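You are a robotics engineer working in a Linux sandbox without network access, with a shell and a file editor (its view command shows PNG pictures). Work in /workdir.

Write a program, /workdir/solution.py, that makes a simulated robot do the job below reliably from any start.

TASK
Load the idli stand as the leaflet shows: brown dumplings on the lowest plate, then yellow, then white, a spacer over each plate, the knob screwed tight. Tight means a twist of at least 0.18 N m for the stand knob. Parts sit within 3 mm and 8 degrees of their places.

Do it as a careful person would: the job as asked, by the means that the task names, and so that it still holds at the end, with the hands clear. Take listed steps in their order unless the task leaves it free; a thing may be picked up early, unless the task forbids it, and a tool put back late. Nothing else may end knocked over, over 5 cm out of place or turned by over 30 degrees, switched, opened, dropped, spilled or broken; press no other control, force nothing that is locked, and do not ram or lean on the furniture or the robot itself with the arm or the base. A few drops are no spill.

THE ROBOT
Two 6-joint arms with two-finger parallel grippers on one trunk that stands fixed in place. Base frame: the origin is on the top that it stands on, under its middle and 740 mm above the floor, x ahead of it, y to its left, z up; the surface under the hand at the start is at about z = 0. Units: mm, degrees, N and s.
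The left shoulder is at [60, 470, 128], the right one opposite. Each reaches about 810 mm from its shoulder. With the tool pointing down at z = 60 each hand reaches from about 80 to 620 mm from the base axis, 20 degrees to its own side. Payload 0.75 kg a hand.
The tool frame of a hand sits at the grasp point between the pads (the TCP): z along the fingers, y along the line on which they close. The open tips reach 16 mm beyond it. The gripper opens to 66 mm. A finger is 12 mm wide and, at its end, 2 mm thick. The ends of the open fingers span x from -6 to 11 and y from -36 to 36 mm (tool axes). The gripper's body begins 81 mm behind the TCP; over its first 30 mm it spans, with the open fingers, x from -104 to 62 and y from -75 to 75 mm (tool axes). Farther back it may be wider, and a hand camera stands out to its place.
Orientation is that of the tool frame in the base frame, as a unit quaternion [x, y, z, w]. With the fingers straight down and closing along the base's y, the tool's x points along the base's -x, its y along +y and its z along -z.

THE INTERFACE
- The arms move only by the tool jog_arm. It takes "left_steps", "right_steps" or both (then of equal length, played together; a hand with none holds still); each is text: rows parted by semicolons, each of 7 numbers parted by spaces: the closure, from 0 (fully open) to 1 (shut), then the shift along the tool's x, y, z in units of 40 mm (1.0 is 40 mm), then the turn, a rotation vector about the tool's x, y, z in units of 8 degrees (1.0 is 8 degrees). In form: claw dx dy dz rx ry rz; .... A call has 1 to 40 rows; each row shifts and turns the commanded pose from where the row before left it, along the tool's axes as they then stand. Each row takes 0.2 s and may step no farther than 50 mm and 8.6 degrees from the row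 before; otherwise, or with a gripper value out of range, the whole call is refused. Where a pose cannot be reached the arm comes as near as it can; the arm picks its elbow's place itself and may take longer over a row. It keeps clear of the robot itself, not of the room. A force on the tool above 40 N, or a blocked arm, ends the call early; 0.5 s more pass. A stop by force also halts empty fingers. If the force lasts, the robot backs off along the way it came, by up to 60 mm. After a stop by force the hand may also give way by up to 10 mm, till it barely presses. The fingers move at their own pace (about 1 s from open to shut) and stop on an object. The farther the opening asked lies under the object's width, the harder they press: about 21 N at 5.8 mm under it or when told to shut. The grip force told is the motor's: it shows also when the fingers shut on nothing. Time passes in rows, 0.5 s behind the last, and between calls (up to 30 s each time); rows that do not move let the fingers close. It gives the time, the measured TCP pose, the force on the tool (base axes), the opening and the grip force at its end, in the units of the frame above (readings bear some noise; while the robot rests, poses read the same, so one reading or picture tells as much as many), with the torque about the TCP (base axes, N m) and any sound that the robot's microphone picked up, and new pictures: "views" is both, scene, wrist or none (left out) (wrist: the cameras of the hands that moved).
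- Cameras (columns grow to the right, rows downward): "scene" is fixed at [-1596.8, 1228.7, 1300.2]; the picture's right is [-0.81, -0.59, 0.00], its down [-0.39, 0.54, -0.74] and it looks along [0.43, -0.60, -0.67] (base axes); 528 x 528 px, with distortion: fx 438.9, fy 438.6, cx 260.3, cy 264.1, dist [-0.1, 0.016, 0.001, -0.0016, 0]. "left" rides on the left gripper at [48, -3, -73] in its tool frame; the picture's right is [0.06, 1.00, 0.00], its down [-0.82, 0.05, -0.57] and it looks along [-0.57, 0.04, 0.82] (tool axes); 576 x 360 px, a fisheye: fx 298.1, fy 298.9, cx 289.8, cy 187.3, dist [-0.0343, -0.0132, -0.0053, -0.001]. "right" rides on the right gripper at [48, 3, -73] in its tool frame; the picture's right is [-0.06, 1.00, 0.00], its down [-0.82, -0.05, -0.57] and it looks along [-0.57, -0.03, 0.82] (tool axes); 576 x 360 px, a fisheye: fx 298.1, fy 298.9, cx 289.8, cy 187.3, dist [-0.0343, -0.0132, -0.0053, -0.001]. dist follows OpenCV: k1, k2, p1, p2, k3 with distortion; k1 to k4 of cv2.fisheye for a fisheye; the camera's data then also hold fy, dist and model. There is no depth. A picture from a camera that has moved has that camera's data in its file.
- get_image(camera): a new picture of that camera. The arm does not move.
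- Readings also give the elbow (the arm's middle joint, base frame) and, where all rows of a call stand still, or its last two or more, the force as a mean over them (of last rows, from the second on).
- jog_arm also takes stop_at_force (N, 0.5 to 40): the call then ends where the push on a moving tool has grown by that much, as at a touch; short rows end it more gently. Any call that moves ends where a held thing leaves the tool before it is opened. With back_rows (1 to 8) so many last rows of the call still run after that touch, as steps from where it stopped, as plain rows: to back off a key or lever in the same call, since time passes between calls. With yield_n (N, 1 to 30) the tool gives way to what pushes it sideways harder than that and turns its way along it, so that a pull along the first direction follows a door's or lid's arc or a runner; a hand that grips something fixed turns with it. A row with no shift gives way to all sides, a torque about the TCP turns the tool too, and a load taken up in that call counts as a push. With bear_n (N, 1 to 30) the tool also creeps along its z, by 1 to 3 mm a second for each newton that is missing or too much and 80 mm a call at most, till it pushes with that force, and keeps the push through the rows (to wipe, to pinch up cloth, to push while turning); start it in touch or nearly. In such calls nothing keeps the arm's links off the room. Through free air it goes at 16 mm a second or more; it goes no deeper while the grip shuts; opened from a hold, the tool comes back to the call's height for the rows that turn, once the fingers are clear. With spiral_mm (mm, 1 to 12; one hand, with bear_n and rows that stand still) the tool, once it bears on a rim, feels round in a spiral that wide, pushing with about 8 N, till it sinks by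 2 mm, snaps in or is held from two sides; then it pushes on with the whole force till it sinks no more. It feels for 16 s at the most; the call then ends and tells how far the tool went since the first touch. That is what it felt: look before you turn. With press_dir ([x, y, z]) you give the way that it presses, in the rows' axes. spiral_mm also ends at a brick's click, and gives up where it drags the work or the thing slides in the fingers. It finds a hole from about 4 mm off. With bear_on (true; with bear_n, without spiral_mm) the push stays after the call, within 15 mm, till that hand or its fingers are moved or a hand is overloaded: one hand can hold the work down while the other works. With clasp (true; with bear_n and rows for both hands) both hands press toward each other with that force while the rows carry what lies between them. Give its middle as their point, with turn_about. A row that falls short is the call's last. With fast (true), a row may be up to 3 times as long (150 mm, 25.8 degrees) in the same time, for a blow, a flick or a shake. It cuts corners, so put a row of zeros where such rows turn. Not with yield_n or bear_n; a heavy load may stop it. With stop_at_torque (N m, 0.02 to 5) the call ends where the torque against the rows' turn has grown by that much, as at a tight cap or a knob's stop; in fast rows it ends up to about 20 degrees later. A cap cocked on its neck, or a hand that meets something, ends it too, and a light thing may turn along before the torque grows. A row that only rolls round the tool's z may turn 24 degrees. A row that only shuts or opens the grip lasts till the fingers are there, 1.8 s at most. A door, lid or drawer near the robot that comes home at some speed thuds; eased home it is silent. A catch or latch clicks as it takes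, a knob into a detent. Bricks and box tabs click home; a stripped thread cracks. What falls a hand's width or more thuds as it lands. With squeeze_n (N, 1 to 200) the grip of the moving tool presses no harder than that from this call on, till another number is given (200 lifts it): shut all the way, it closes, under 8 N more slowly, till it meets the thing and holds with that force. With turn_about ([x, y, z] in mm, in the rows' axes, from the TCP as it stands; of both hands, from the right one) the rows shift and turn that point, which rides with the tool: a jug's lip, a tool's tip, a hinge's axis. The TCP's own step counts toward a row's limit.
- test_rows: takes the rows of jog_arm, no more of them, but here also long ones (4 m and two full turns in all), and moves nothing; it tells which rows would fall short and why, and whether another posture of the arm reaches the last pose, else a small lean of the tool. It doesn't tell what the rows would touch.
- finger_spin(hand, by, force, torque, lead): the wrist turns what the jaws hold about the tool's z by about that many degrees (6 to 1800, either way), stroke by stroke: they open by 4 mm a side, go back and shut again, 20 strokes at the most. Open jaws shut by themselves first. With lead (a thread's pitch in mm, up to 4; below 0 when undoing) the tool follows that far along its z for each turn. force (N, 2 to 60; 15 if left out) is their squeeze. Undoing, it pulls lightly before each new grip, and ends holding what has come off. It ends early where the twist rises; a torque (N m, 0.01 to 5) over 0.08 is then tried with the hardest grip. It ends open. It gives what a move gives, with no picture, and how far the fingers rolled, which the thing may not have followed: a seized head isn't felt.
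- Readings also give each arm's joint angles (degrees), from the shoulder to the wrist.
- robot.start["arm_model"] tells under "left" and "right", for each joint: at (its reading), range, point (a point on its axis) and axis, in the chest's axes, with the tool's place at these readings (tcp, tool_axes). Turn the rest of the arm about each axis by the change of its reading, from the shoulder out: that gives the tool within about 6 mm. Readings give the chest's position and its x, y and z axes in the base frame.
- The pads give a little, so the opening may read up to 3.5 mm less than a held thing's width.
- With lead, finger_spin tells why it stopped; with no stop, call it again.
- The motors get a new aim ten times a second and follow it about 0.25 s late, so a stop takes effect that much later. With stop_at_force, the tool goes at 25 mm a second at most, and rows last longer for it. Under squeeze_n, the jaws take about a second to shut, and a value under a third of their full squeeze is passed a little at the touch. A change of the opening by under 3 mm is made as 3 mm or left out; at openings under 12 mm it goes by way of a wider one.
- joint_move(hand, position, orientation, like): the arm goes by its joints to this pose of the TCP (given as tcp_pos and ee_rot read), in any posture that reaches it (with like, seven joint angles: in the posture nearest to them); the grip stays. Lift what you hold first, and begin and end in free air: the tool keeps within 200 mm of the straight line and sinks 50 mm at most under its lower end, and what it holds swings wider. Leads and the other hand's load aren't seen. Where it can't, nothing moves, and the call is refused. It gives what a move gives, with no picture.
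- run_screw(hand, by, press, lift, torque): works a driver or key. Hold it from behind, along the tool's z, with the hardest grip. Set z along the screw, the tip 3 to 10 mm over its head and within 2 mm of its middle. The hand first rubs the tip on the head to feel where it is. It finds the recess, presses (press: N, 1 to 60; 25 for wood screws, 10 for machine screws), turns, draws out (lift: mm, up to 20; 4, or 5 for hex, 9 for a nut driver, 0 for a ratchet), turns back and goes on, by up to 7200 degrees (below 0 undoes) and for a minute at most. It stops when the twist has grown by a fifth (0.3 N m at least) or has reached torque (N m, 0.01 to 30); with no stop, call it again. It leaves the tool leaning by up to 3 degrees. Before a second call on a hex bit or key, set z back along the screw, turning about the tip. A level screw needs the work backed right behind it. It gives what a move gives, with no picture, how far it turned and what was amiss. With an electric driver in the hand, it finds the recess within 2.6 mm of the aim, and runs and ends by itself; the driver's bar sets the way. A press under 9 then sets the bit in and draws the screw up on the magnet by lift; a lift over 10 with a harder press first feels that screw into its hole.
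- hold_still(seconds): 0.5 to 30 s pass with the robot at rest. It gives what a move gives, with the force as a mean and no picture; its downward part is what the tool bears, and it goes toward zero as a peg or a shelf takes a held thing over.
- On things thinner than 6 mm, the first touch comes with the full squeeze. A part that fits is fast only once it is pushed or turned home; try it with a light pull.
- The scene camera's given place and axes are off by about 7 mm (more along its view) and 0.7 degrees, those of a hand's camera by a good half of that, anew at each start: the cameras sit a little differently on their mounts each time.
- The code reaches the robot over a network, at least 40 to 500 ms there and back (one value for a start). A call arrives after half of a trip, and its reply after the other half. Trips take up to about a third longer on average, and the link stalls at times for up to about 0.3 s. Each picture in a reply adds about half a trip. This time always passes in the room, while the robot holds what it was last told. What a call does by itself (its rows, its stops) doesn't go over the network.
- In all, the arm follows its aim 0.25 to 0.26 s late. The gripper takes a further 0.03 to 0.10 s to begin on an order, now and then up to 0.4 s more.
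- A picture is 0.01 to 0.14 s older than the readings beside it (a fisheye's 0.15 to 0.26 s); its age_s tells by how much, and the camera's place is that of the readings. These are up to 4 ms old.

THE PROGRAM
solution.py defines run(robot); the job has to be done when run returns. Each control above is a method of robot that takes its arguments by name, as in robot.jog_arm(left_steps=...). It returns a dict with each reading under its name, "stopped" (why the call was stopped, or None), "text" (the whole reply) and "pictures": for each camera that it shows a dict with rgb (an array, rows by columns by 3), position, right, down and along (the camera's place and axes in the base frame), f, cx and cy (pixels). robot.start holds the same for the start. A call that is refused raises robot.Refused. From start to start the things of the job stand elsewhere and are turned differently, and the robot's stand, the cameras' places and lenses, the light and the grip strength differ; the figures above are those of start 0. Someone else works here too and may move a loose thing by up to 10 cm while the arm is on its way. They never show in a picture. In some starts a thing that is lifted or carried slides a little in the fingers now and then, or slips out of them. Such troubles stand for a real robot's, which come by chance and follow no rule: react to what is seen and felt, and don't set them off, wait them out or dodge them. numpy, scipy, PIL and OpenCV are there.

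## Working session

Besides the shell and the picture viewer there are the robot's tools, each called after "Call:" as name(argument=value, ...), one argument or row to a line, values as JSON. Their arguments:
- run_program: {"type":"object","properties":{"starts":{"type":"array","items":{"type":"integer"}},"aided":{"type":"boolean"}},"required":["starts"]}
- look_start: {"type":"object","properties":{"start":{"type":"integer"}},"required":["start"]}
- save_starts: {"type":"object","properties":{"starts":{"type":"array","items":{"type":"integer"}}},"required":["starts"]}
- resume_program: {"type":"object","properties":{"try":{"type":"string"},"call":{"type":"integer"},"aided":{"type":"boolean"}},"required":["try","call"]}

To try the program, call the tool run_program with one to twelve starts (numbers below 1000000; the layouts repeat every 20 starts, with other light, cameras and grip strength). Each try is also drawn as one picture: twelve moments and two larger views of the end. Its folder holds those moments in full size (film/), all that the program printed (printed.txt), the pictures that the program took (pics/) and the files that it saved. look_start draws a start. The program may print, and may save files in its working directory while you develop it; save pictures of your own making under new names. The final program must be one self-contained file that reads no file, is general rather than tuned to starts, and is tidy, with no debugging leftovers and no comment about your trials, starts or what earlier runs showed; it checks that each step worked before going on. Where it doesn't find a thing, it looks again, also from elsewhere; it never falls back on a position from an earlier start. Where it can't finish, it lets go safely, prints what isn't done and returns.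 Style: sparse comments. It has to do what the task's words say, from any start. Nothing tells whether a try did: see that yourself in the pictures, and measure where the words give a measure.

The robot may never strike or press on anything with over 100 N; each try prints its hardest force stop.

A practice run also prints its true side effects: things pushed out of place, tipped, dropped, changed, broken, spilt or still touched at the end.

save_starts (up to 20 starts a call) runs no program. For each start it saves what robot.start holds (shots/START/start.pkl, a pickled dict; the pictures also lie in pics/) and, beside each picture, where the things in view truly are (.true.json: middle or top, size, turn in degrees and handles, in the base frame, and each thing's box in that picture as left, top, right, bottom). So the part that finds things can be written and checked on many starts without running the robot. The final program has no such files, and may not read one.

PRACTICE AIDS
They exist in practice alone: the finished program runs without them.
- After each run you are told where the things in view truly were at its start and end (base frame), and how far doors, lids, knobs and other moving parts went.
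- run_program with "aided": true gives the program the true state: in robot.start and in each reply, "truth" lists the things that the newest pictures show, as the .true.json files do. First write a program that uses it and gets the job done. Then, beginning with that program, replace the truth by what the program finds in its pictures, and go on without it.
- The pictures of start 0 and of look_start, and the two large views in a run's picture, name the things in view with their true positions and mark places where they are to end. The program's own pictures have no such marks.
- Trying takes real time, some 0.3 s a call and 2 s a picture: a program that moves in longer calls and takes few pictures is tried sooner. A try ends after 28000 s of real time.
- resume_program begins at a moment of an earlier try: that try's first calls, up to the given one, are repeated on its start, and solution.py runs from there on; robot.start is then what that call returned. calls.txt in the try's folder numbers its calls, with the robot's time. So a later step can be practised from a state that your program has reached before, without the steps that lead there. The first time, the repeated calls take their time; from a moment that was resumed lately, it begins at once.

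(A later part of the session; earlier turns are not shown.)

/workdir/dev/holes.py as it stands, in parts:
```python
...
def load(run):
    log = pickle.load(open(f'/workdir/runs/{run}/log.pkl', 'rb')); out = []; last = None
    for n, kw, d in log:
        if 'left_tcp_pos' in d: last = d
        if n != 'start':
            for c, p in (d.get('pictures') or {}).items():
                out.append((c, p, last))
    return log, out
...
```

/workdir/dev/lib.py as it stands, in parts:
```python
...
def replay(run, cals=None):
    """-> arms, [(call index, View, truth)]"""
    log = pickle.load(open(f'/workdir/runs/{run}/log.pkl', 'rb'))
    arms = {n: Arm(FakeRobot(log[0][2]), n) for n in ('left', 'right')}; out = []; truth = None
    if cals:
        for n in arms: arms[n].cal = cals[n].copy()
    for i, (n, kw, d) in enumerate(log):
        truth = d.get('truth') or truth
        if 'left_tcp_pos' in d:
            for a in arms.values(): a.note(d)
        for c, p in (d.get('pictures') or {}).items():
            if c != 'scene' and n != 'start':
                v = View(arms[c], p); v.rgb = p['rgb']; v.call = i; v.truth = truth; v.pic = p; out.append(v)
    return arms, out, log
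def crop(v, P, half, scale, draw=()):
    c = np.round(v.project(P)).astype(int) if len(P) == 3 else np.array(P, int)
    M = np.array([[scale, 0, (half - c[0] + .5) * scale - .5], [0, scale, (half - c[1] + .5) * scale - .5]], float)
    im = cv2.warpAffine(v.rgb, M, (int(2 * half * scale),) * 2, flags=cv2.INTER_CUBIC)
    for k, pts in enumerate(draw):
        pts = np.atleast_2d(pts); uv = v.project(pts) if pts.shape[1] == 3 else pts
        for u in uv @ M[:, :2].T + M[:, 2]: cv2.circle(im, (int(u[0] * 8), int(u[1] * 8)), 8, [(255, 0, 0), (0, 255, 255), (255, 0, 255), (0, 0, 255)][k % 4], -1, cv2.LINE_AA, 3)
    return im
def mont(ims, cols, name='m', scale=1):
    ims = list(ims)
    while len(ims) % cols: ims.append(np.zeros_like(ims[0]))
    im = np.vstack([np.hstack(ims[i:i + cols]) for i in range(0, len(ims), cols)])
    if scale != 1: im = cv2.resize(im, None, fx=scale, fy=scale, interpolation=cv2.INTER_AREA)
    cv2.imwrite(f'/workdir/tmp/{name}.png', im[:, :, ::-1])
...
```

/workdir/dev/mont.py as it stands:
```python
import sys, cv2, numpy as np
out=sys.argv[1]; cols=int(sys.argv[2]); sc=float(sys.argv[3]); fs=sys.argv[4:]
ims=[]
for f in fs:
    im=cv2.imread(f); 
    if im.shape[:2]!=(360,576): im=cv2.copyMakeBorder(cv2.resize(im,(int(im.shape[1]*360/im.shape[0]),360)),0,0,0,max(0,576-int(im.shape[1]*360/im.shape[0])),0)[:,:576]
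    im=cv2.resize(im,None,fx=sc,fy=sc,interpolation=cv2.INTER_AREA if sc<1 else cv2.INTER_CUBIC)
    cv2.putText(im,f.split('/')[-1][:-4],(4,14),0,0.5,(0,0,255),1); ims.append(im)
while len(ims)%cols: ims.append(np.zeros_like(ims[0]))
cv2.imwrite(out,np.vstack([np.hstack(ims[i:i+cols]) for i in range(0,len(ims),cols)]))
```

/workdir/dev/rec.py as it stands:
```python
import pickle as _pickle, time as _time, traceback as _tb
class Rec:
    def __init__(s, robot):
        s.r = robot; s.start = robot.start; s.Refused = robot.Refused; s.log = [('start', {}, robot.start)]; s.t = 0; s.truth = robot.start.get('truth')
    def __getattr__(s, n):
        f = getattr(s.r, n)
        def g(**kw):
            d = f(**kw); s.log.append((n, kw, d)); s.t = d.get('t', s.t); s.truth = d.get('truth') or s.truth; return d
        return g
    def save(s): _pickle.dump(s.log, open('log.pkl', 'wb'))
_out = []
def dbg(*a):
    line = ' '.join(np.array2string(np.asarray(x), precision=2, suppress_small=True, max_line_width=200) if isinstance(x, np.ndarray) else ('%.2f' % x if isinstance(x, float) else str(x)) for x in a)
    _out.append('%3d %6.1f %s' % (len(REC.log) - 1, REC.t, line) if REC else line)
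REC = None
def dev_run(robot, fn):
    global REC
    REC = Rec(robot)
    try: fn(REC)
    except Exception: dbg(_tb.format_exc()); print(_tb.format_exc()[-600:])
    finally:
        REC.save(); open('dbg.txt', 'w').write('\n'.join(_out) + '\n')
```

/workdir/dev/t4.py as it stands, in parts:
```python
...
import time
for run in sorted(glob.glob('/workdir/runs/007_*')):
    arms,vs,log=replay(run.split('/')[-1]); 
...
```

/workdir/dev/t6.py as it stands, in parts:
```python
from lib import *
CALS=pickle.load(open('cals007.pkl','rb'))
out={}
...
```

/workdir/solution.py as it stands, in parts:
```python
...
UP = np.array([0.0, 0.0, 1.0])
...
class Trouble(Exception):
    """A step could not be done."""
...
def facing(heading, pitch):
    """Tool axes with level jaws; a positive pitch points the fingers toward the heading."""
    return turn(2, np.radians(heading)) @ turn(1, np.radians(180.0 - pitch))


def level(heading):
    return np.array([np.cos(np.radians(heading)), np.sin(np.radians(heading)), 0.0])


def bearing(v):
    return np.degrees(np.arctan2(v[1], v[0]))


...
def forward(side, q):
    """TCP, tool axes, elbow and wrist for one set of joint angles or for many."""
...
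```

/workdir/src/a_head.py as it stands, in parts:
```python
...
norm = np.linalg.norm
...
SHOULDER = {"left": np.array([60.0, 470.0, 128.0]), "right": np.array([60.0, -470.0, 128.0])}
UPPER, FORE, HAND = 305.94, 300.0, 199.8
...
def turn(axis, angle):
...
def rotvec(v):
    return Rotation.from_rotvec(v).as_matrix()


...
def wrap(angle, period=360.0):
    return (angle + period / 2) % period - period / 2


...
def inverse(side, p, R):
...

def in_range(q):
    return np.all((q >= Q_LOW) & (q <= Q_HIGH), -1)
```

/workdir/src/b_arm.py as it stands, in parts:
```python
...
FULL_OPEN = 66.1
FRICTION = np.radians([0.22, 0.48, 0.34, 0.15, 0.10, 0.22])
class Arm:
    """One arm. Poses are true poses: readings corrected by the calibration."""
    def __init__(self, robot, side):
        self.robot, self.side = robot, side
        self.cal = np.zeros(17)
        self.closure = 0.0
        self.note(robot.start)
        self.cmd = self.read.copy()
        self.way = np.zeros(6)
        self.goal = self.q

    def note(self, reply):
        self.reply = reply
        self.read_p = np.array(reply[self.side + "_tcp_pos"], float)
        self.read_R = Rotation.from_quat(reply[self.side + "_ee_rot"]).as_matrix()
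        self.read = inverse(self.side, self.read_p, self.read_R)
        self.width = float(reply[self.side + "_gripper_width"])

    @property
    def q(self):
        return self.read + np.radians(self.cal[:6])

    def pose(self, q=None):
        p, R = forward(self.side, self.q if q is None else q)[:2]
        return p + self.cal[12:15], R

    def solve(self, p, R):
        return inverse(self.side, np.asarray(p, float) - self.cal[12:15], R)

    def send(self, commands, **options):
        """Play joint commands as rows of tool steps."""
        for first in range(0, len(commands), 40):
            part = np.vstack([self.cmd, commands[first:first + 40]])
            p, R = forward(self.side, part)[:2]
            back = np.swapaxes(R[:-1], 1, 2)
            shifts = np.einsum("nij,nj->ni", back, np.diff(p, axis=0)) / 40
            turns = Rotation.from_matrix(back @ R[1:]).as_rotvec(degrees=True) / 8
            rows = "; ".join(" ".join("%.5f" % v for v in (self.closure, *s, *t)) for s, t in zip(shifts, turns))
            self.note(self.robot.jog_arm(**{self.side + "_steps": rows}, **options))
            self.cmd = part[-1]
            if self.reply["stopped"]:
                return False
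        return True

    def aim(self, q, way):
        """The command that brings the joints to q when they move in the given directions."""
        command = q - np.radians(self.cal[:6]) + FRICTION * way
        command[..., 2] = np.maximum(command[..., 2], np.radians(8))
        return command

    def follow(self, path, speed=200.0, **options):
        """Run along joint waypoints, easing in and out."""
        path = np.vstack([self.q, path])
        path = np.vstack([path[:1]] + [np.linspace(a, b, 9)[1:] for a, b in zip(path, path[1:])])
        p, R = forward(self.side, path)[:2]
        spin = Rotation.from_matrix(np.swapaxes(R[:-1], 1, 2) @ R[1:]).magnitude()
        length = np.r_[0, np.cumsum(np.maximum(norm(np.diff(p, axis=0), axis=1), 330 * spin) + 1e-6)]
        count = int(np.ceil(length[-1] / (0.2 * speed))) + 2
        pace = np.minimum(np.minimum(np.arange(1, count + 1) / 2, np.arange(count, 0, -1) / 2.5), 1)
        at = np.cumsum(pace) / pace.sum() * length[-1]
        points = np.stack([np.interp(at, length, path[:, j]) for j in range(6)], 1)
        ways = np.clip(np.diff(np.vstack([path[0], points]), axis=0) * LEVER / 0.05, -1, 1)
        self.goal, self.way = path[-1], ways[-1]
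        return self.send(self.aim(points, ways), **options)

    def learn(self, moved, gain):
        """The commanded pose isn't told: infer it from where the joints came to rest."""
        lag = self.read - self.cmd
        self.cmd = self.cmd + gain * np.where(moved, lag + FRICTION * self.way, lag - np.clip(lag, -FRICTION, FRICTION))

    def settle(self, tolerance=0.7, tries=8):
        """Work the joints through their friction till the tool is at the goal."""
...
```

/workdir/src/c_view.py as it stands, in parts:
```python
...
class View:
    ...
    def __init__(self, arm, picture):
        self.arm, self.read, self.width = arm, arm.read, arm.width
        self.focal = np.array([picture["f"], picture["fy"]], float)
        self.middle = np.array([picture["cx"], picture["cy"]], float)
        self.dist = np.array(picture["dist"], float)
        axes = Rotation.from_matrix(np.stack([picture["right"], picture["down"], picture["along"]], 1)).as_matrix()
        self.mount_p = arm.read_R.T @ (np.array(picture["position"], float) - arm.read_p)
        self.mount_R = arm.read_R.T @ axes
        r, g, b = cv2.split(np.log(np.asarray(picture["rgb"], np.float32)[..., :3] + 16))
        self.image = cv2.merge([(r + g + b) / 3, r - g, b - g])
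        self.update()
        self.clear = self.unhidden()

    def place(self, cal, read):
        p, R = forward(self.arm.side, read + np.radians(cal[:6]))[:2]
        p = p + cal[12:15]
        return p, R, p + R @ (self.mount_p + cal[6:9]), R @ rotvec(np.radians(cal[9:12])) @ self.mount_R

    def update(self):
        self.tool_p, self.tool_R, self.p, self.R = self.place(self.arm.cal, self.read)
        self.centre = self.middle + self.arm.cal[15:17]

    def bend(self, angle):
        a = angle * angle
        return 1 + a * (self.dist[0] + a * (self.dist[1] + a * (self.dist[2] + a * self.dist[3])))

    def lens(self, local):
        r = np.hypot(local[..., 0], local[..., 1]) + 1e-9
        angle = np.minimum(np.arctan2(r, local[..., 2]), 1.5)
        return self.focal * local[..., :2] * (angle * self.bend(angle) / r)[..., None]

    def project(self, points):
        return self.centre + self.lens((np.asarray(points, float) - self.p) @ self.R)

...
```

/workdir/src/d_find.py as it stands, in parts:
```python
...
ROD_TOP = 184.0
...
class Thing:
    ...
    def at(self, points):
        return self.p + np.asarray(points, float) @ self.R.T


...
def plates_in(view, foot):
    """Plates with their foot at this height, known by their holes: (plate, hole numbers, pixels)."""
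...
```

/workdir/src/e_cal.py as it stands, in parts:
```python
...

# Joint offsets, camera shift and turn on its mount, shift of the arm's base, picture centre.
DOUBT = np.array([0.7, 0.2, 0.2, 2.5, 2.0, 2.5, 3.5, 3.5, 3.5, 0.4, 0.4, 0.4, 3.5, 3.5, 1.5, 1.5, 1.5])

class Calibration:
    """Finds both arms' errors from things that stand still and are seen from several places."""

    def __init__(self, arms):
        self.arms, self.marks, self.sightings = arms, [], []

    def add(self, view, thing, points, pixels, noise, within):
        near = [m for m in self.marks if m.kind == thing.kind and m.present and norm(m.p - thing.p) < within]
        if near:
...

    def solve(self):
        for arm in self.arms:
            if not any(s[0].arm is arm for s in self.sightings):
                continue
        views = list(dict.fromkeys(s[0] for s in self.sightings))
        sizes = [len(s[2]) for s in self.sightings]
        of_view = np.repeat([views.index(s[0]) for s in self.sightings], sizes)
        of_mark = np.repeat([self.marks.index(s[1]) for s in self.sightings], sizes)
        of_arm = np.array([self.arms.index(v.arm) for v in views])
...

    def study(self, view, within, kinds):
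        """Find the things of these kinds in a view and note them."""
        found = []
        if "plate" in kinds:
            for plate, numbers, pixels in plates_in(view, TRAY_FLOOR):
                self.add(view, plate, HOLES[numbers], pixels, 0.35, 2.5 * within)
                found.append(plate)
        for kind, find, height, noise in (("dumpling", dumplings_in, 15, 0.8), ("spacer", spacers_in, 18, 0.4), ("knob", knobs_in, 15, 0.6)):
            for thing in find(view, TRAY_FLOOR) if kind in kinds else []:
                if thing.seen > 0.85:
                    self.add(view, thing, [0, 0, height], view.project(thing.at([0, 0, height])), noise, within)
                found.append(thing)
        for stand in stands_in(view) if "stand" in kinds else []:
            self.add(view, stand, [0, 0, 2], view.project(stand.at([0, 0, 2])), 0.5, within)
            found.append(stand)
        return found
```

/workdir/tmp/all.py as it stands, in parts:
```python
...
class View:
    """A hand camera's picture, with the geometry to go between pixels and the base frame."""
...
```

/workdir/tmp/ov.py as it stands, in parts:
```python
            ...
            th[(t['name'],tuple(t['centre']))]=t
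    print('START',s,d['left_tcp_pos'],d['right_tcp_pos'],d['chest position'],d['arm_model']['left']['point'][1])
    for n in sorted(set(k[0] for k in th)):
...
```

```bash
cd /workdir && python3 - <<'EOF'
s=open('src/a_head.py').read()
s=s.replace('''def in_range(q):''','''# An arm's errors: a small turn before each joint, shift of its base, link lengths and sag under its weight;
# then the shift and turn of its camera on the mount, the picture's centre and the focal length (per cent).
DOUBT = np.array([0.5, 0.5, 0.7, 0.25, 0.35, 0.05, 0.25, 0.35, 0.25, 0.15, 0.05, 2.5, 0.15, 2.0, 0.05, 0.15, 0.05, 2.5,
                  3.5, 3.5, 2.0, 1.0, 1.0, 0.4, 0.4, 3.5, 3.5, 3.5, 0.35, 0.35, 0.2, 1.2, 1.2, 0.15])


def true_pose(side, q, errors):
    """Where the tool truly is when the joints read q."""
    q = np.array(q, float)
    q[..., 1] += np.radians(errors[23]) * np.sin(q[..., 1])
    q[..., 2] += np.radians(errors[24]) * (np.sin(q[..., 1] + q[..., 2]) - 0.8)
    skews = rotvec(np.radians(errors[:18]).reshape(6, 3))
    p, R = SHOULDER[side] + errors[18:21], np.eye(3)
    for k, (axis, length) in enumerate(zip((2, 1, 1, 2, 1, 2), (0, UPPER + errors[21], FORE + errors[22], 0, 0, HAND))):
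        R = R @ skews[k] @ turn(axis, q[..., k])
        p = p + length * R[..., 2]
    return p, R


def in_range(q):''')
open('src/a_head.py','w').write(s)

s=open('src/b_arm.py').read()
s=s.replace('self.cal = np.zeros(17)','self.errors = np.zeros(len(DOUBT))')
s=s.replace('self.cmd = self.read.copy()','self.cmd = self.q.copy()')
s=s.replace('self.read = inverse(','self.q = inverse(')
i=s.index('    @property\n    def q(self)'); j=s.index('    def send(')
s=s[:i]+'''    def pose(self, q=None):
        return true_pose(self.side, self.q if q is None else q, self.errors)

    def solve(self, p, R, rounds=4):
        """The joint readings at which the tool is truly at this pose."""
        q = ideal = inverse(self.side, p, R)
        for _ in range(rounds):
            q = q + wrap(ideal - inverse(self.side, *self.pose(q)), 2 * np.pi)
        return q

'''+s[j:]
s=s.replace('command = q - np.radians(self.cal[:6]) + FRICTION * way','command = q + FRICTION * way')
s=s.replace('lag = self.read - self.cmd','lag = self.q - self.cmd')
open('src/b_arm.py','w').write(s)

s=open('src/c_view.py').read()
s=s.replace('self.arm, self.read, self.width = arm, arm.read, arm.width','self.arm, self.q, self.width = arm, arm.q, arm.width')
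s=s.replace('self.focal = np.array([picture["f"], picture["fy"]], float)','self.given_focal = np.array([picture["f"], picture["fy"]], float)')
i=s.index('    def place('); j=s.index('    def bend(')
s=s[:i]+'''    def update(self):
        errors = self.arm.errors
        self.tool_p, self.tool_R = self.arm.pose(self.q)
        self.p = self.tool_p + self.tool_R @ (self.mount_p + errors[25:28])
        self.R = self.tool_R @ rotvec(np.radians(errors[28:31])) @ self.mount_R
        self.centre, self.focal = self.middle + errors[31:33], self.given_focal * (1 + errors[33] / 100)

'''+s[j:]
s=s.replace('return self.focal * local[..., :2] * (angle','return local[..., :2] * (angle')
s=s.replace('return self.centre + self.lens(','return self.centre + self.focal * self.lens(')
open('src/c_view.py','w').write(s)
s=open('dev/lib.py').read()
s=s.replace('arms[n].cal = cals','arms[n].errors = cals')
open('dev/lib.py','w').write(s)

s=open('src/e_cal.py').read()
i=s.index('# Joint offsets'); j=s.index('class Calibration')
s=s[:i]+s[j:]
i=s.index('    def solve('); j=s.index('    def study(')
s=s[:i]+'''    def misses(self, sightings):
        """A function that gives one arm's misses in its pictures from its errors and the marks' places."""
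        views = list(dict.fromkeys(s[0] for s in sightings))
        sizes = [len(s[2]) for s in sightings]
        of_view = np.repeat([views.index(s[0]) for s in sightings], sizes)
        of_mark = np.repeat([self.marks.index(s[1]) if s[1] else -1 for s in sightings], sizes)
        points, pixels = (np.vstack([s[k] for s in sightings]) for k in (2, 3))
        noise = np.repeat([s[4] for s in sightings], sizes)[:, None]
        q, mount_p, mount_R = (np.array([getattr(v, name) for v in views]) for name in ("q", "mount_p", "mount_R"))
        lens, heights = views[0], [m.p[2] for m in self.marks]

        def misses(errors, marks):
            p, R = true_pose(lens.arm.side, q, errors)
            world = np.c_[marks[:, :2], heights][of_mark] + np.einsum("nij,nj->ni", turn(2, np.radians(marks[:, 2]))[of_mark], points)
            at_tool = np.where(of_mark[:, None] < 0, points, np.einsum("ni,nij->nj", world - p[of_view], R[of_view]))
            mount = rotvec(np.radians(errors[28:31])) @ mount_R
            local = np.einsum("ni,nij->nj", at_tool - mount_p[of_view] - errors[25:28], mount[of_view])
            return (lens.middle + errors[31:33] + lens.given_focal * (1 + errors[33] / 100) * lens.lens(local) - pixels) / noise

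        return misses, of_mark

    def solve(self, cuts=(20, 6, 3, 2, 2)):
        count = len(DOUBT)
        values = np.concatenate([arm.errors for arm in self.arms] + [[*m.p[:2], m.yaw] for m in self.marks])
        errors, marks = values[:2 * count].reshape(2, count), values[2 * count:].reshape(-1, 3)
        groups = [[s for s in self.sightings if s[0].arm is arm] for arm in self.arms]
        models = [(k, *self.misses(group)) for k, group in enumerate(groups) if group and self.marks]
        prior = np.r_[np.tile(DOUBT, 2)**-2.0, np.full(marks.size, 1e-5)]
        for cut in cuts:
            normal, pull = np.diag(prior), prior * np.r_[errors.ravel(), np.zeros(marks.size)]
            self.log = []
            for k, misses, of_mark in models:
                miss = misses(errors[k], marks)
                slopes = np.zeros((len(miss), 2, len(values)))
                for i, step in enumerate(1e-3 * np.eye(count)):
                    slopes[:, :, k * count + i] = (misses(errors[k] + step, marks) - miss) * 1e3
                for i, step in enumerate(1e-3 * np.eye(3)):
                    slopes[np.arange(len(miss)), :, 2 * count + 3 * np.maximum(of_mark, 0) + i] = (misses(errors[k], marks + step) - miss) * 1e3
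                weight = np.repeat(1 / (1 + (miss**2).sum(1) / cut**2), 2)
                slopes = slopes.reshape(-1, len(values))
                normal, pull = normal + slopes.T * weight @ slopes, pull + slopes.T @ (weight * miss.ravel())
                self.log.append((of_mark, norm(miss, axis=1)))
            values -= np.linalg.solve(normal, pull)
        self.normal = normal
        for arm, own in zip(self.arms, errors):
            arm.errors = own
        for mark, (x, y, yaw) in zip(self.marks, marks):
            mark.p[:2], mark.R = (x, y), turn(2, np.radians(yaw))
        for view in {s[0] for s in self.sightings}:
            view.update()

'''+s[j:]
open('src/e_cal.py','w').write(s)
EOF
cat > dev/t5.py <<'EOF'
from lib import *
import time
CALS={}
KL=['plate','stand','finger'];KR=KL+['dumpling','spacer','knob']
for run in sorted(glob.glob('/workdir/runs/007_*')):
    name=run.split('/')[-1]; arms,vs,log=replay(name); C=Calibration(list(arms.values())); t0=time.time()
    for v in vs:
        v.update()
        C.study(v,27,KL if v.arm.side=='left' else KR)
        if C.sightings: C.solve()
    t1=time.time()-t0
    C.marks,C.sightings=[],[]
    for v in vs:
        v.update(); v.found=C.study(v,8,KL if v.arm.side=='left' else KR)
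    C.solve(); CALS[name]={n:a.errors for n,a in arms.items()}
    sd=np.sqrt(np.diag(np.linalg.inv(C.normal)))
    om,ms=map(np.concatenate,zip(*C.log)); kinds=np.array([m.kind for m in C.marks]+['finger'])[om]
    print(name,'%.1fs'%t1,len(C.marks),'miss',' '.join('%s %.2f'%(k[:3],np.median(ms[kinds==k])) for k in sorted(set(kinds))),C.arms[0].errors[25:],C.arms[1].errors[25:28])
print(sd[:34]);print(sd[34:68])
A=np.array([c[n] for c in CALS.values() for n in c]); print(A.mean(0)); print(A.std(0))
pickle.dump(CALS,open('cals007.pkl','wb'))
EOF
cat > dev/t8.py <<'EOF'
from lib import *
CALS=pickle.load(open('cals007.pkl','rb')); ims=[]
for name in list(CALS)[:6]:
    arms,vs,log=replay(name,CALS[name]); vs=vs[:8]; v=vs[0]; v.rgb=(255*(np.max([w.rgb for w in vs],0)/255.)**0.6).astype(np.uint8)
    for sg in (-1,1):
        T=lambda P:(np.array(P,float)+[0,v.width/2,0])*[1,sg,1]@v.tool_R.T+v.tool_p
        ims.append(crop(v,T([3,0,10]),40,3.5,[T([(5,0,16),(-5,0,16),(5,2,16)])]))
mont(ims,6)
EOF
cd dev && python3 t5.py && python3 t8.py
```

```text
007_start1 4.4s 20 miss dum 0.37 kno 0.39 pla 0.43 spa 0.36 sta 1.14 [ 4.05 -5.55  0.77 -0.32 -0.03  0.01  1.22 -0.47 -0.03] [-7.83 -3.43  3.53]
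007_start13 4.1s 16 miss dum 0.22 kno 0.85 pla 0.43 spa 0.15 sta 0.66 [ 3.89  2.52 -5.76  0.05  0.61 -0.04  0.99 -0.02 -0.02] [ 5.37  0.42 -5.79]
007_start15 3.7s 18 miss dum 0.24 kno 0.61 pla 0.33 spa 0.09 sta 0.49 [-1.22  2.77  2.57 -0.22 -0.48 -0.01  0.39  0.04  0.08] [ 1.96 -0.98  1.2 ]
007_start18 4.0s 16 miss dum 0.39 kno 1.11 pla 0.38 spa 0.29 sta 0.75 [-0.25 -0.69 -2.22 -0.32 -0.49 -0.02  0.76  0.93 -0.08] [ 1.22 -4.93  1.54]
007_start3 3.9s 18 miss dum 0.26 kno 0.61 pla 0.29 spa 0.14 sta 0.82 [ 0.95 -2.14  4.31 -0.35 -0.01 -0.02  0.59 -0.08  0.04] [ 1.02 -2.26  1.74]
007_start5 3.7s 17 miss dum 0.31 kno 0.63 pla 0.33 spa 0.09 sta 0.80 [-1.01  4.56  5.75 -0.19 -0.26 -0.02  0.42 -0.09  0.04] [ 1.11 -0.82 -1.86]
007_start7 4.0s 18 miss dum 0.28 kno 0.56 pla 0.44 spa 0.51 sta 1.10 [ 3.01  3.7  -1.53 -0.16 -0.59 -0.01  0.31 -0.21  0.03] [-0.23 -1.58  5.31]
007_start8 4.2s 18 miss dum 0.40 kno 0.53 pla 0.43 spa 0.78 sta 0.97 [-0.55  0.96  3.25  0.01 -0.13  0.01  0.42 -1.01  0.09] [-0.1   3.   -3.24]
[0.16 0.15 0.32 0.15 0.25 0.05 0.08 0.13 0.12 0.09 0.05 0.1  0.09 0.09 0.05 0.08 0.05 0.22 3.27 2.61 0.59 0.52 0.64 0.12 0.36 0.28 0.3  0.49 0.14 0.1  0.2  0.74 0.61
 0.12]
[0.23 0.25 0.34 0.21 0.25 0.05 0.14 0.23 0.2  0.13 0.05 0.19 0.12 0.17 0.05 0.13 0.05 0.29 3.27 2.61 1.4  0.85 0.88 0.25 0.39 0.79 0.75 1.03 0.21 0.22 0.2  1.04 1.02
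 0.15]
[-0.03 -0.02  0.02 -0.06 -0.04  0.   -0.04 -0.11  0.09  0.02 -0.   -0.36 -0.03  0.28 -0.   -0.05  0.   -0.3  -0.    0.   -0.06  0.16  0.08  0.19  0.04  0.71 -0.28  0.6
 -0.12 -0.16 -0.    0.33 -0.26  0.02]
[0.19 0.32 0.4  0.1  0.15 0.   0.09 0.38 0.19 0.06 0.01 1.56 0.09 1.04 0.   0.07 0.   2.32 0.57 1.47 1.63 0.54 0.36 0.16 0.13 2.89 2.94 3.53 0.17 0.26 0.02 0.43 0.41
 0.04]
```

View /workdir/tmp/m.png

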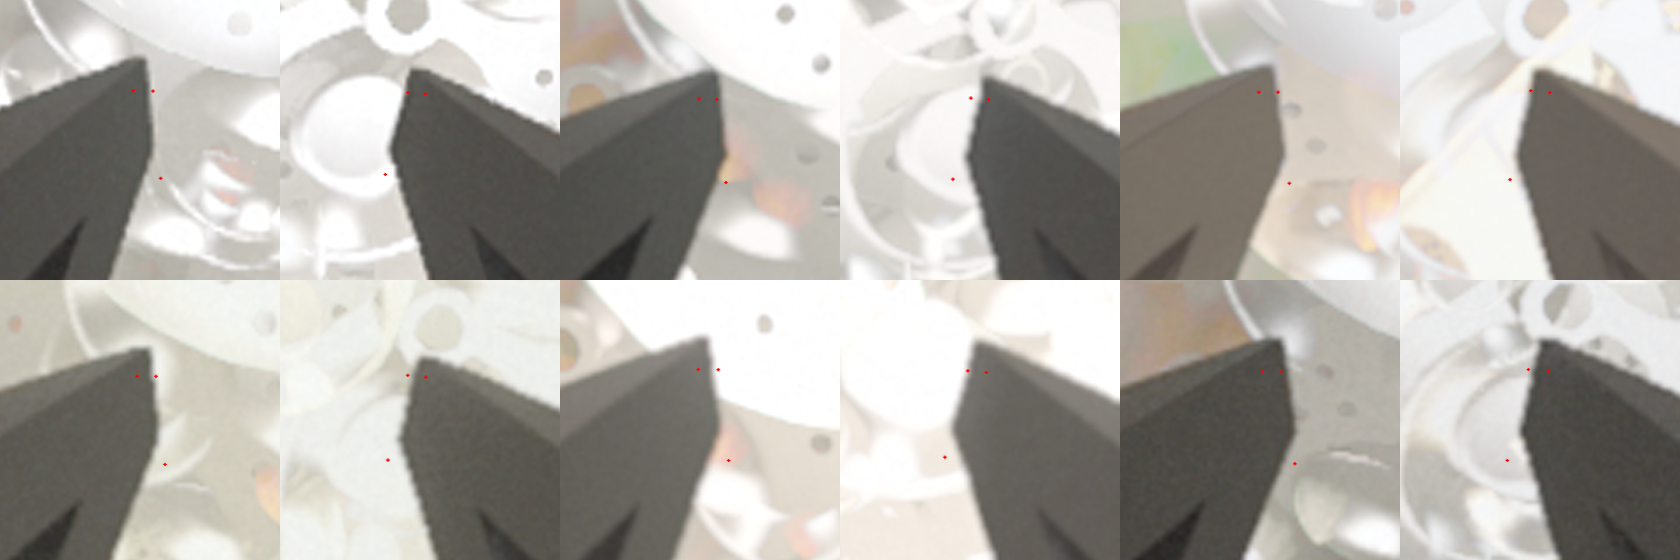

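```bash
cd /workdir
python3 - <<'EOF'
s=open('src/b_arm.py').read()
s+='''
    def grip(self, opening, **options):
        self.closure = float(np.clip(1 - opening / FULL_OPEN, 0, 1))
        self.send(self.cmd[None], **options)

    def stance(self):
        """The goal as x, y, z, heading and pitch."""
        p, R = self.pose(self.goal)
        swing = np.degrees(self.goal[0])
        heading = swing + wrap(bearing(R[:, 1]) - 90 - swing)
        return np.r_[p, heading, np.degrees(np.arctan2(R[:, 2] @ level(heading), -R[2, 2]))]

    def joints(self, stances):
        stances = np.asarray(stances, float)
        return self.solve(stances[..., :3], facing(stances[..., 3], stances[..., 4]))

    def through(self, stances):
        """Joint waypoints along straight lines between stances."""
        legs = [np.linspace(a, b, int(norm((b - a) * [1, 1, 1, 2.5, 2.5]) / 10) + 2)[1:] for a, b in zip(stances, stances[1:])]
        return self.joints(np.vstack(legs))

    def go(self, stance, speed=200.0, **options):
        done = self.follow(self.through([self.stance(), np.array(stance, float)]), speed, **options)
        return done

    def look(self):
        self.robot.hold_still(seconds=0.5)
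        return View(self, self.robot.get_image(camera=self.side)["pictures"][self.side])
'''
s=s.replace('''        path = np.vstack([self.q, path])
        path = np.vstack([path[:1]] + [np.linspace(a, b, 9)[1:] for a, b in zip(path, path[1:])])
''','''        path = np.vstack([self.goal, path])
''')
s=s.replace('self.robot.hold_still(seconds=0.5)','self.note(self.robot.hold_still(seconds=0.5))')
open('src/b_arm.py','w').write(s)
EOF
cat > src/f_plan.py <<'EOF'


# ---------------------------------------------------------------- paths

def box(xs, ys, zs, spacing=14.0):
    """Points on the faces of a box."""
    axes = [np.linspace(a, b, int(np.ceil((b - a) / spacing)) + 1) for a, b in (xs, ys, zs)]
    points = np.stack(np.meshgrid(*axes), -1).reshape(-1, 3)
    return points[((points == points.min(0)) | (points == points.max(0))).any(1)]


BODY = np.vstack([box((-22, 22), (-75, 75), (-105, -81)), box((-35, 32), (-36, 36), (-135, -95), 24),
                  box((42, 62), (-12, 12), (-83, -63)), box((-104, -36), (-21, 21), (-150, -102), 17),
                  box((-32, 32), (-42, 42), (-235, -150), 32)])
JAW = np.vstack([box(xs, ys, (z, z), 12) for z, xs, ys in [
    (16, (-3, 9), (0, 2.5)), (6, (-6, 12), (0, 7)), (-6, (-11, 17), (1, 12)), (-18, (-16, 21), (2, 18)),
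    (-30, (-21, 25), (3, 21)), (-43, (-26, 30), (4, 24)), (-56, (-31, 34), (4, 27)), (-70, (-25, 30), (5, 27))]])


class Room:
    """What the hands must keep clear of: upright cylinders (x, y, radius, top) and the leaflet."""

    def __init__(self, posts, leaflet):
        self.posts, self.leaflet = np.array(posts, float).reshape(-1, 4), leaflet

    def clearance(self, arm, q, opening, load=None):
        q = np.atleast_2d(q)
        jaw = JAW + [0, opening / 2, 0]
        hand = np.vstack([BODY, jaw, jaw * [1, -1, 1]] + ([] if load is None else [load]))
        p, R = arm.pose(q)
        elbow, wrist = forward(arm.side, q)[2:]
        forearm = wrist[:, None] + np.linspace(0, 1, 16)[:, None] * (elbow - wrist)[:, None] - 50 * UP
        x, y, z = np.moveaxis(np.concatenate([p[:, None] + hand @ np.swapaxes(R, 1, 2), forearm], 1), -1, 0)
        gap = np.minimum(z, np.maximum(0.93 * (self.leaflet + 0.38 * z - x), z - 270))
        for px, py, radius, top in self.posts:
            gap = np.minimum(gap, np.maximum(np.hypot(x - px, y - py) - radius, z - top))
        return np.where(in_range(q), gap.min(1), -99.0)

    def route(self, arm, start, goal, opening, load=None, margin=12.0):
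        """Stances from start to goal that keep the margin, or as much of it as the two ends have."""
        ends = self.clearance(arm, arm.joints([start, goal]), opening, load)
        scale = np.array([1, 1, 1.3, 2, 2])

        def free(stances):
            q = arm.through(stances)
            if not in_range(q[3:]).all() or np.abs(np.diff(q, axis=0)).max(initial=0) > 0.25:
                return False
            p = arm.pose(q)[0]
            need = np.minimum(margin, np.minimum(ends[0] + 0.1 * norm(p - start[:3], axis=1), ends[1] + 0.1 * norm(p - goal[:3], axis=1)) - 2)
            return all((self.clearance(arm, q[k::3], opening, load) >= need[k::3]).all() for k in range(min(3, len(q))))

        dice = np.random.default_rng(1)
        options = [[start, goal]]
        for z in (max(start[2], goal[2]), 90, 130, 170, 215, 235, 260):
            up, down = (np.r_[s[:2], max(s[2], z), s[3:]] for s in (start, goal))
            options += [[start, up, goal], [start, down, goal], [start, up, down, goal]]
        for _ in range(160):
            shares = np.sort(dice.random(dice.integers(1, 3)))
            vias = [start + s * (goal - start) + dice.normal(size=5) * [70, 70, 0, 15, 0] + [0, 0, dice.random()**2 * 190, 0, 0] for s in shares]
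            options.append([start, *vias, goal])
        for stances in sorted(options, key=lambda s: norm(np.diff(s, axis=0) * scale, axis=1).sum()):
            if free(stances):
                return stances
        return None
EOF
cat > src/g_job.py <<'EOF'


# ---------------------------------------------------------------- the job

PARK = {"left": np.array([250.0, 330, 250, -35, 0]), "right": np.array([250.0, -330, 250, 35, 0])}
POST = {"plate": [(76, 13), (10, 28)], "dumpling": [(18.5, 22), (12, 31), (4, 37)], "spacer": [(9.5, 22)], "knob": [(16, 23)],
        "stand": [(60, 3), (10, 14), (4, ROD_TOP)]}
SEEN_BY = {"left": ("plate", "stand"), "right": ("plate", "stand", "dumpling", "spacer", "knob")}


class Job:
    def __init__(self, robot):
        self.robot = robot
        self.left, self.right = Arm(robot, "left"), Arm(robot, "right")
        self.calibration = Calibration([self.left, self.right])
        self.things, self.leaflet = [], 465.0

    def all(self, kind):
        return [thing for thing in self.things if thing.kind == kind]

    def room(self, without=()):
        posts = [(*thing.p[:2], radius, thing.p[2] + top) for thing in self.things if thing not in without for radius, top in POST[thing.kind]]
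        if not self.all("stand"):
            posts.append((340, -30, 190, ROD_TOP))
        return Room(posts + [(0, 0, 90, 300)], self.leaflet)

    def travel(self, arm, goal, load=None, without=(), speed=220.0):
        route = self.room(without).route(arm, arm.stance(), np.array(goal, float), arm.width, load)
        if route is None:
            raise Trouble("no free way for the %s hand" % arm.side)
        dbg('route', arm.side, len(route), np.array(goal))
        if not arm.follow(arm.through(route), speed):
            raise Trouble("the %s hand met something on its way" % arm.side)
        arm.learn(np.abs(arm.way) > 0.9, 0.4)

    def viewpoint(self, arm, target, heading, pitch, distance, lowest=110.0):
        """A stance from which the target shows in the free middle of the picture, or None."""
        R = facing(heading, pitch)
        for d in np.arange(distance, distance + 260, 15.0):
            stance = np.r_[target - R @ (np.array([-0.27, 0, 0.96]) * d + [48, 0, -73]), heading, pitch]
            if stance[2] >= lowest and self.room().clearance(arm, arm.joints(stance), FULL_OPEN)[0] > 30:
                return stance
        return None

    def survey(self):
        views = []

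        def study(arm, target, heading, pitch, distance):
            stance = self.viewpoint(arm, np.array(target, float), heading, pitch, distance)
            if stance is None:
                dbg('no viewpoint', arm.side, target, heading, pitch)
                return
            self.travel(arm, stance)
            views.append(arm.look())
            self.calibration.study(views[-1], 27, SEEN_BY[arm.side])
            self.calibration.solve()
            self.things = self.calibration.believed(1)

        for arm in (self.left, self.right):
            arm.follow(np.linspace(arm.q, arm.joints(PARK[arm.side]), 30)[1:])
            arm.learn(np.abs(arm.way) > 0.9, 0.6)
        study(self.left, (290, 250, 16), -40, -20, 300)
        study(self.left, (380, 220, 16), 0, -10, 300)
        study(self.left, (330, -20, 0), -60, 15, 300)
        middle = np.median([t.p for t in self.all("plate")], 0)
        for shift, heading, pitch in (((-40, -40, 0), -60, 30), ((-30, 40, 0), -110, -20), ((20, 30, 0), 0, 25), ((20, 30, 0), 50, 0)):
            study(self.left, middle + shift, heading, pitch, 200)
        self.travel(self.left, PARK["left"])
        study(self.right, (270, -280, 20), 0, -20, 300)
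        study(self.right, (400, -290, 20), 0, -10, 300)
        middle = np.median([t.p for t in self.all("dumpling")], 0)
        for shift, heading, pitch in (((80, -30, 0), -60, 0), ((80, -10, 0), 0, 20), ((60, 0, 0), 60, 25), ((50, -20, 0), 100, -15)):
            study(self.right, middle + shift, heading, pitch, 200)
        study(self.right, (330, -20, 0), 65, 10, 300)
        study(self.right, (280, 120, 0), 80, 25, 300)
        self.travel(self.right, PARK["right"])
        self.calibration.marks, self.calibration.sightings = [], []
        for view in views:
            view.update()
            self.calibration.study(view, 8, SEEN_BY[view.arm.side])
        self.calibration.solve()
        self.things = self.calibration.believed(2)
EOF
python3 - <<'EOF'
s=open('/workdir/src/e_cal.py').read()
s=s.replace('''    def misses(self, sightings):''','''    def believed(self, least):
        """The things that were seen at least so often; of two that can't both be there, the one seen last."""
        things = []
        for mark in dict.fromkeys(s[1] for s in reversed(self.sightings)):
            if mark and mark.present and sum(s[1] is mark for s in self.sightings) >= least:
                if mark.kind not in ("stand", "knob") or all(thing.kind != mark.kind for thing in things):
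                    things.append(Thing(mark.kind, mark.p, mark.R))
        return things

    def misses(self, sightings):''')
open('/workdir/src/e_cal.py','w').write(s)
EOF
cat > dev/x1.py <<'EOF'
def tr(name): return [(t['centre'],t['yaw'],t['tilt']) for t in REC.truth or [] if name in t['name']]
def st(a,tag=''):
    p,R=a.pose(); g,_=a.pose(a.goal); dbg(tag,'p',p,'err',p-g,'F',np.array(a.reply[a.side+'_ft_force']),'w',a.width,a.reply['stopped'])
def exp(robot):
    J=Job(robot); J.survey(); L=J.left
    for t in J.things: dbg(t.kind,t.p,t.yaw)
    REC.log[0][2]['errors']={'left':J.left.errors,'right':J.right.errors}
    stand=J.all('stand')[0]
    J.travel(L,[250,250,200,-30,10])
    for w in (50,37,20,8,45): L.grip(w); L.look(); dbg('w',w,L.width)
    plate=min(J.all('plate'),key=lambda t:norm(t.p-stand.p)); H=bearing(stand.p-SHOULDER['left']); P=40
    off=facing(H,P)@[3,0,9]
    g=np.r_[plate.at([0,0,22.5])-off,H,P]
    J.travel(L,g+[0,0,60,0,0]); L.settle(); v=L.look()
    for p,n,u in plates_in(v,4.): dbg('seen',p.p,p.yaw,p.score)
    L.go(g,80); L.settle(); st(L,'at'); L.look()
    L.grip(0); st(L,'shut'); L.look()
    inhand=L.pose()[1].T@(plate.p-L.pose()[0]); dbg('inhand',inhand)
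    L.go(g+[0,0,40,0,0],80); st(L,'up'); L.look(); dbg(tr('plate'))
    top=np.r_[stand.p+[0,0,ROD_TOP+8]-facing(H,P)@inhand,H,P]
    L.go(np.r_[g[:2],top[2]+10,H,P]); L.go(top); st(L,'over'); L.settle(); st(L,'over'); L.look(); dbg(tr('plate'),tr('stand'))
    z=0
    for dz in (6,4,4,4,6,10,20,30,30,30,15,6,6,4):
        z+=dz; ok=L.go(top-[0,0,z,0,0],60); st(L,'down %d'%z)
        if not ok or L.pose()[0][2]-L.pose(L.goal)[0][2]>5: break
    L.look(); dbg(tr('plate'),tr('stand'))
    if z>40:
        L.grip(40); L.look(); dbg(tr('plate'),tr('stand'))
        s=L.stance(); L.go(s+np.r_[-80*level(H),70,0,0]); L.look()
def run(robot): dev_run(robot, exp)
EOF
cat > dev/mk.sh <<'EOF'
#!/bin/bash
cd /workdir; cat src/*.py dev/rec.py dev/$1.py > solution.py; python3 -m py_compile solution.py && echo built $1
EOF
chmod +x dev/mk.sh; dev/mk.sh x1
```

```text
built x1
```

Call:
run_program(
  starts=[0],
  aided=true,
)

```text
start 0: the program ran to its end; ended at 99 s after 65 calls; force stops 0; side effects: none; picture: runs/008_start0/film.png
truly, at the start (base frame, mm): idli stand middle [298.0, -39.0, 92.0], turned -98.0 degrees; idli plate middle [249.0, 163.0, 18.0], turned -90.0 degrees; brass spacer middle [417.0, -178.0, 15.0], turned -89.0 degrees; brown dumpling middle [210.0, -198.0, 23.0], turned -89.0 degrees; brown dumpling middle [280.0, -272.0, 23.0], turned -89.0 degrees; brown dumpling middle [350.0, -346.0, 23.0], turned -89.0 degrees; idli plate middle [249.0, 327.0, 18.0], turned -90.0 degrees; brass spacer middle [418.0, -233.0, 15.0], turned -89.0 degrees; yellow dumpling middle [279.0, -197.0, 23.0], turned -89.0 degrees; yellow dumpling middle [349.0, -271.0, 23.0], turned -89.0 degrees; yellow dumpling middle [212.0, -348.0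, 23.0], turned -89.0 degrees; idli plate middle [391.0, 245.0, 18.0], turned -90.0 degrees; brass spacer middle [418.0, -288.0, 15.0], turned -89.0 degrees; white dumpling middle [348.0, -196.0, 23.0], turned -89.0 degrees; white dumpling middle [211.0, -273.0, 23.0], turned -89.0 degrees; white dumpling middle [281.0, -347.0, 23.0], turned -89.0 degrees
truly, at the end (base frame, mm): idli stand middle [298.0, -39.0, 92.0], turned -98.0 degrees; idli plate middle [249.0, 163.0, 18.0], turned -90.0 degrees; brass spacer middle [417.0, -178.0, 15.0], turned -89.0 degrees; brown dumpling middle [210.0, -198.0, 23.0], turned -89.0 degrees; brown dumpling middle [280.0, -272.0, 23.0], turned -89.0 degrees; brown dumpling middle [350.0, -346.0, 23.0], turned -89.0 degrees; idli plate middle [249.0, 327.0, 18.0], turned -90.0 degrees; brass spacer middle [418.0, -233.0, 15.0], turned -89.0 degrees; yellow dumpling middle [279.0, -197.0, 23.0], turned -89.0 degrees; yellow dumpling middle [349.0, -271.0, 23.0], turned -89.0 degrees; yellow dumpling middle [212.0, -348.0, 23.0], turned -89.0 degrees; idli plate middle [391.0, 245.0, 18.0], turned -90.0 degrees; brass spacer middle [418.0, -288.0, 15.0], turned -89.0 degrees; white dumpling middle [348.0, -196.0, 23.0], turned -89.0 degrees; white dumpling middle [211.0, -273.0, 23.0], turned -89.0 degrees; white dumpling middle [281.0, -347.0, 23.0], turned -89.0 degrees
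Traceback (most recent call last):
  File "solution.py", line 827, in dev_run
    try: fn(REC)
         ~~^^^^^
  File "solution.py", line 844, in exp
    J.travel(L,g+[0,0,60,0,0]); L.settle(); v=L.look()
    ~~~~~~~~^^^^^^^^^^^^^^^^^^
  File "solution.py", line 756, in travel
    raise Trouble("no free way for the %s hand" % arm.side)
<run_path>.Trouble: no free way for the left hand
```

```bash
cd /workdir && head -60 runs/008_start0/dbg.txt | cut -c1-150; cat > dev/t9.py <<'EOF'
from lib import *
arms,vs,log=replay('008_start0'); L=arms['left']
for p in ([249,163,20],[249,327,20],[391,245,20],[246,393,20],[298,-39,50],[298,-39,215],[400,-110,215]):
  for P in (30,40,50):
    H=np.arange(-180,181,10.); q=L.joints(np.c_[np.tile(p,(len(H),1)),H,0*H+P])
    print(p,P,''.join('#' if o else '.' for o in in_range(q)))
print(np.degrees(L.joints([249,163,20,-65,40])))
print(log[0][2]['arm_model']['left'])
EOF
cd dev; python3 t9.py
```

```text
  2    5.2 route left 2 [322.58 222.67 229.32 -40.   -20.  ]
  5    8.2 route left 2 [384.84 220.   233.46   0.   -10.  ]
  8   12.5 route left 2 [286.24  55.8  199.13 -60.    15.  ]
 11   17.3 route left 2 [248.52 234.73 114.5  -60.    30.  ]
 14   21.4 route left 2 [ 284.22  216.48  117.88 -110.    -20.  ]
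 17   26.5 route left 2 [280.73 239.43 120.65   0.    25.  ]
 20   32.7 route left 2 [342.36 234.83 123.    50.     0.  ]
 23   37.3 route left 2 [250. 330. 250. -35.   0.]
 24   41.4 route right 2 [ 312.52 -280.    233.32    0.    -20.  ]
 27   45.1 route right 2 [ 404.84 -290.    237.46    0.    -10.  ]
 30   49.1 route right 2 [ 362.37 -298.83  123.    -60.      0.  ]
 33   54.2 route right 2 [ 319.03 -284.03  113.77    0.     20.  ]
 36   59.1 route right 2 [ 312.63 -330.74  120.65   60.     25.  ]
 39   63.8 route right 2 [ 331.03 -269.4   120.5   100.    -15.  ]
 42   68.5 route right 2 [300.49 -83.29 206.    65.    10.  ]
 45   72.9 route right 2 [250.56 -46.98 237.61  80.    25.  ]
 48   76.7 route right 2 [ 250. -330.  250.   35.    0.]
 49   80.2 plate [392.9  246.33   4.  ] 0.03
 49   80.2 plate [250.91 164.17   4.  ] -119.98
 49   80.2 stand [300.2  -38.11   0.  ] 0.00
 49   80.2 spacer [ 419.99 -288.04    4.  ] 0.00
 49   80.2 dumpling [ 350.04 -196.52    4.  ] 0.00
 49   80.2 dumpling [ 351.21 -271.3     4.  ] 0.00
 49   80.2 dumpling [ 281.05 -197.82    4.  ] 0.00
 49   80.2 dumpling [ 215.18 -348.45    4.  ] 0.00
 49   80.2 knob [ 421.66 -353.33    4.  ] 1.60
 49   80.2 dumpling [ 212.46 -198.99    4.  ] 0.00
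 49   80.2 dumpling [ 213.2  -272.96    4.  ] 0.00
 49   80.2 dumpling [ 282.35 -272.88    4.  ] 0.00
 49   80.2 dumpling [ 352.51 -345.81    4.  ] 0.00
 49   80.2 spacer [ 419.36 -233.3     4.  ] 0.00
 49   80.2 dumpling [ 283.68 -347.01    4.  ] 0.00
 49   80.2 route left 2 [250 250 200 -30  10]
 53   87.1 w 50 49.90
 56   89.9 w 37 37.10
 59   92.8 w 20 20.00
 62   95.6 w 8 8.10
 65   98.8 w 45 44.90
 65   98.8 Traceback (most recent call last):
  File "solution.py", line 827, in dev_run
    try: fn(REC)
         ~~^^^^^
  File "solution.py", line 844, in exp
    J.travel(L,g+[0,0,60,0,0]); L.settle(); v=L.look()
    ~~~~~~~~^^^^^^^^^^^^^^^^^^
  File "solution.py", line 756, in travel
    raise Trouble("no free way for the %s hand" % arm.side)
<run_path>.Trouble: no free way for the left hand

[249, 163, 20] 30 ###########....#############.....####
[249, 163, 20] 40 ###########....#############.....####
[249, 163, 20] 50 #########.......############.....####
[249, 327, 20] 30 #############....#############......#
[249, 327, 20] 40 ############......###########.......#
[249, 327, 20] 50 .##########.......###########........
[391, 245, 20] 30 #############....##############....##
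[391, 245, 20] 40 #############....##############....##
[391, 245, 20] 50 ############......#############....##
[246, 393, 20] 30 .############.......###########......
[246, 393, 20] 40 ..##########.........#########.......
[246, 393, 20] 50 ...#########.........#########.......
[298, -39, 50] 30 ..####################...............
[298, -39, 50] 40 ..#########..#########...............
[298, -39, 50] 50 ..########....########...............
[298, -39, 215] 30 .....##############..................
[298, -39, 215] 40 ....################.................
[298, -39, 215] 50 ....################.................
[400, -110, 215] 30 .....................................
[400, -110, 215] 40 ...........###.......................
[400, -110, 215] 50 .........#######.....................
[ -54.75   13.48  133.82 -135.98    9.48  144.27]
{'at': [63.81, 38.1, 0.0, 35.18, 0.09, 108.03, 63.31], 'range': [[-175.0, 175.0], [-104.0, 70.0], [0.0, 0.0], [2.0, 178.0], [-175.0, 175.0], [-105.0, 126.0], [-175.0, 175.0]], 'point': [[60.0, 470.0, -48.0], [60.0, 470.0, 0.0], [60.0, 470.0, 0.0], [162.4, 261.9, 199.4], [246.9, 90.0, 256.9], [289.2, 4.0, 285.7], [288.0, 6.1, 181.0]], 'axis': [[0.0, 0.0, -1.0], [0.8973, 0.4414, 0.0], [0.0, 0.0, 0.0], [0.8973, 0.4414, 0.0], [-0.4227, 0.8594, -0.2877], [0.8975, 0.441, -0.0015], [0.0114, -0.0199, 0.9997]], 'slides': [False, False, False, False, False, False, False], 'tcp': [287.0, 8.0, 86.0], 'tool_axes': [[-0.9999, 0.0082, 0.0108], [0.0085, 0.9998, 0.0198], [-0.0106, 0.0199, -0.9997]]}
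```

```bash
cd /workdir && python3 dev/mont.py tmp/m.png 5 0.62 $(ls runs/008_start0/pics/*_left.png runs/008_start0/pics/*_right.png | grep -v 000_)
```

```text
(no output)
```

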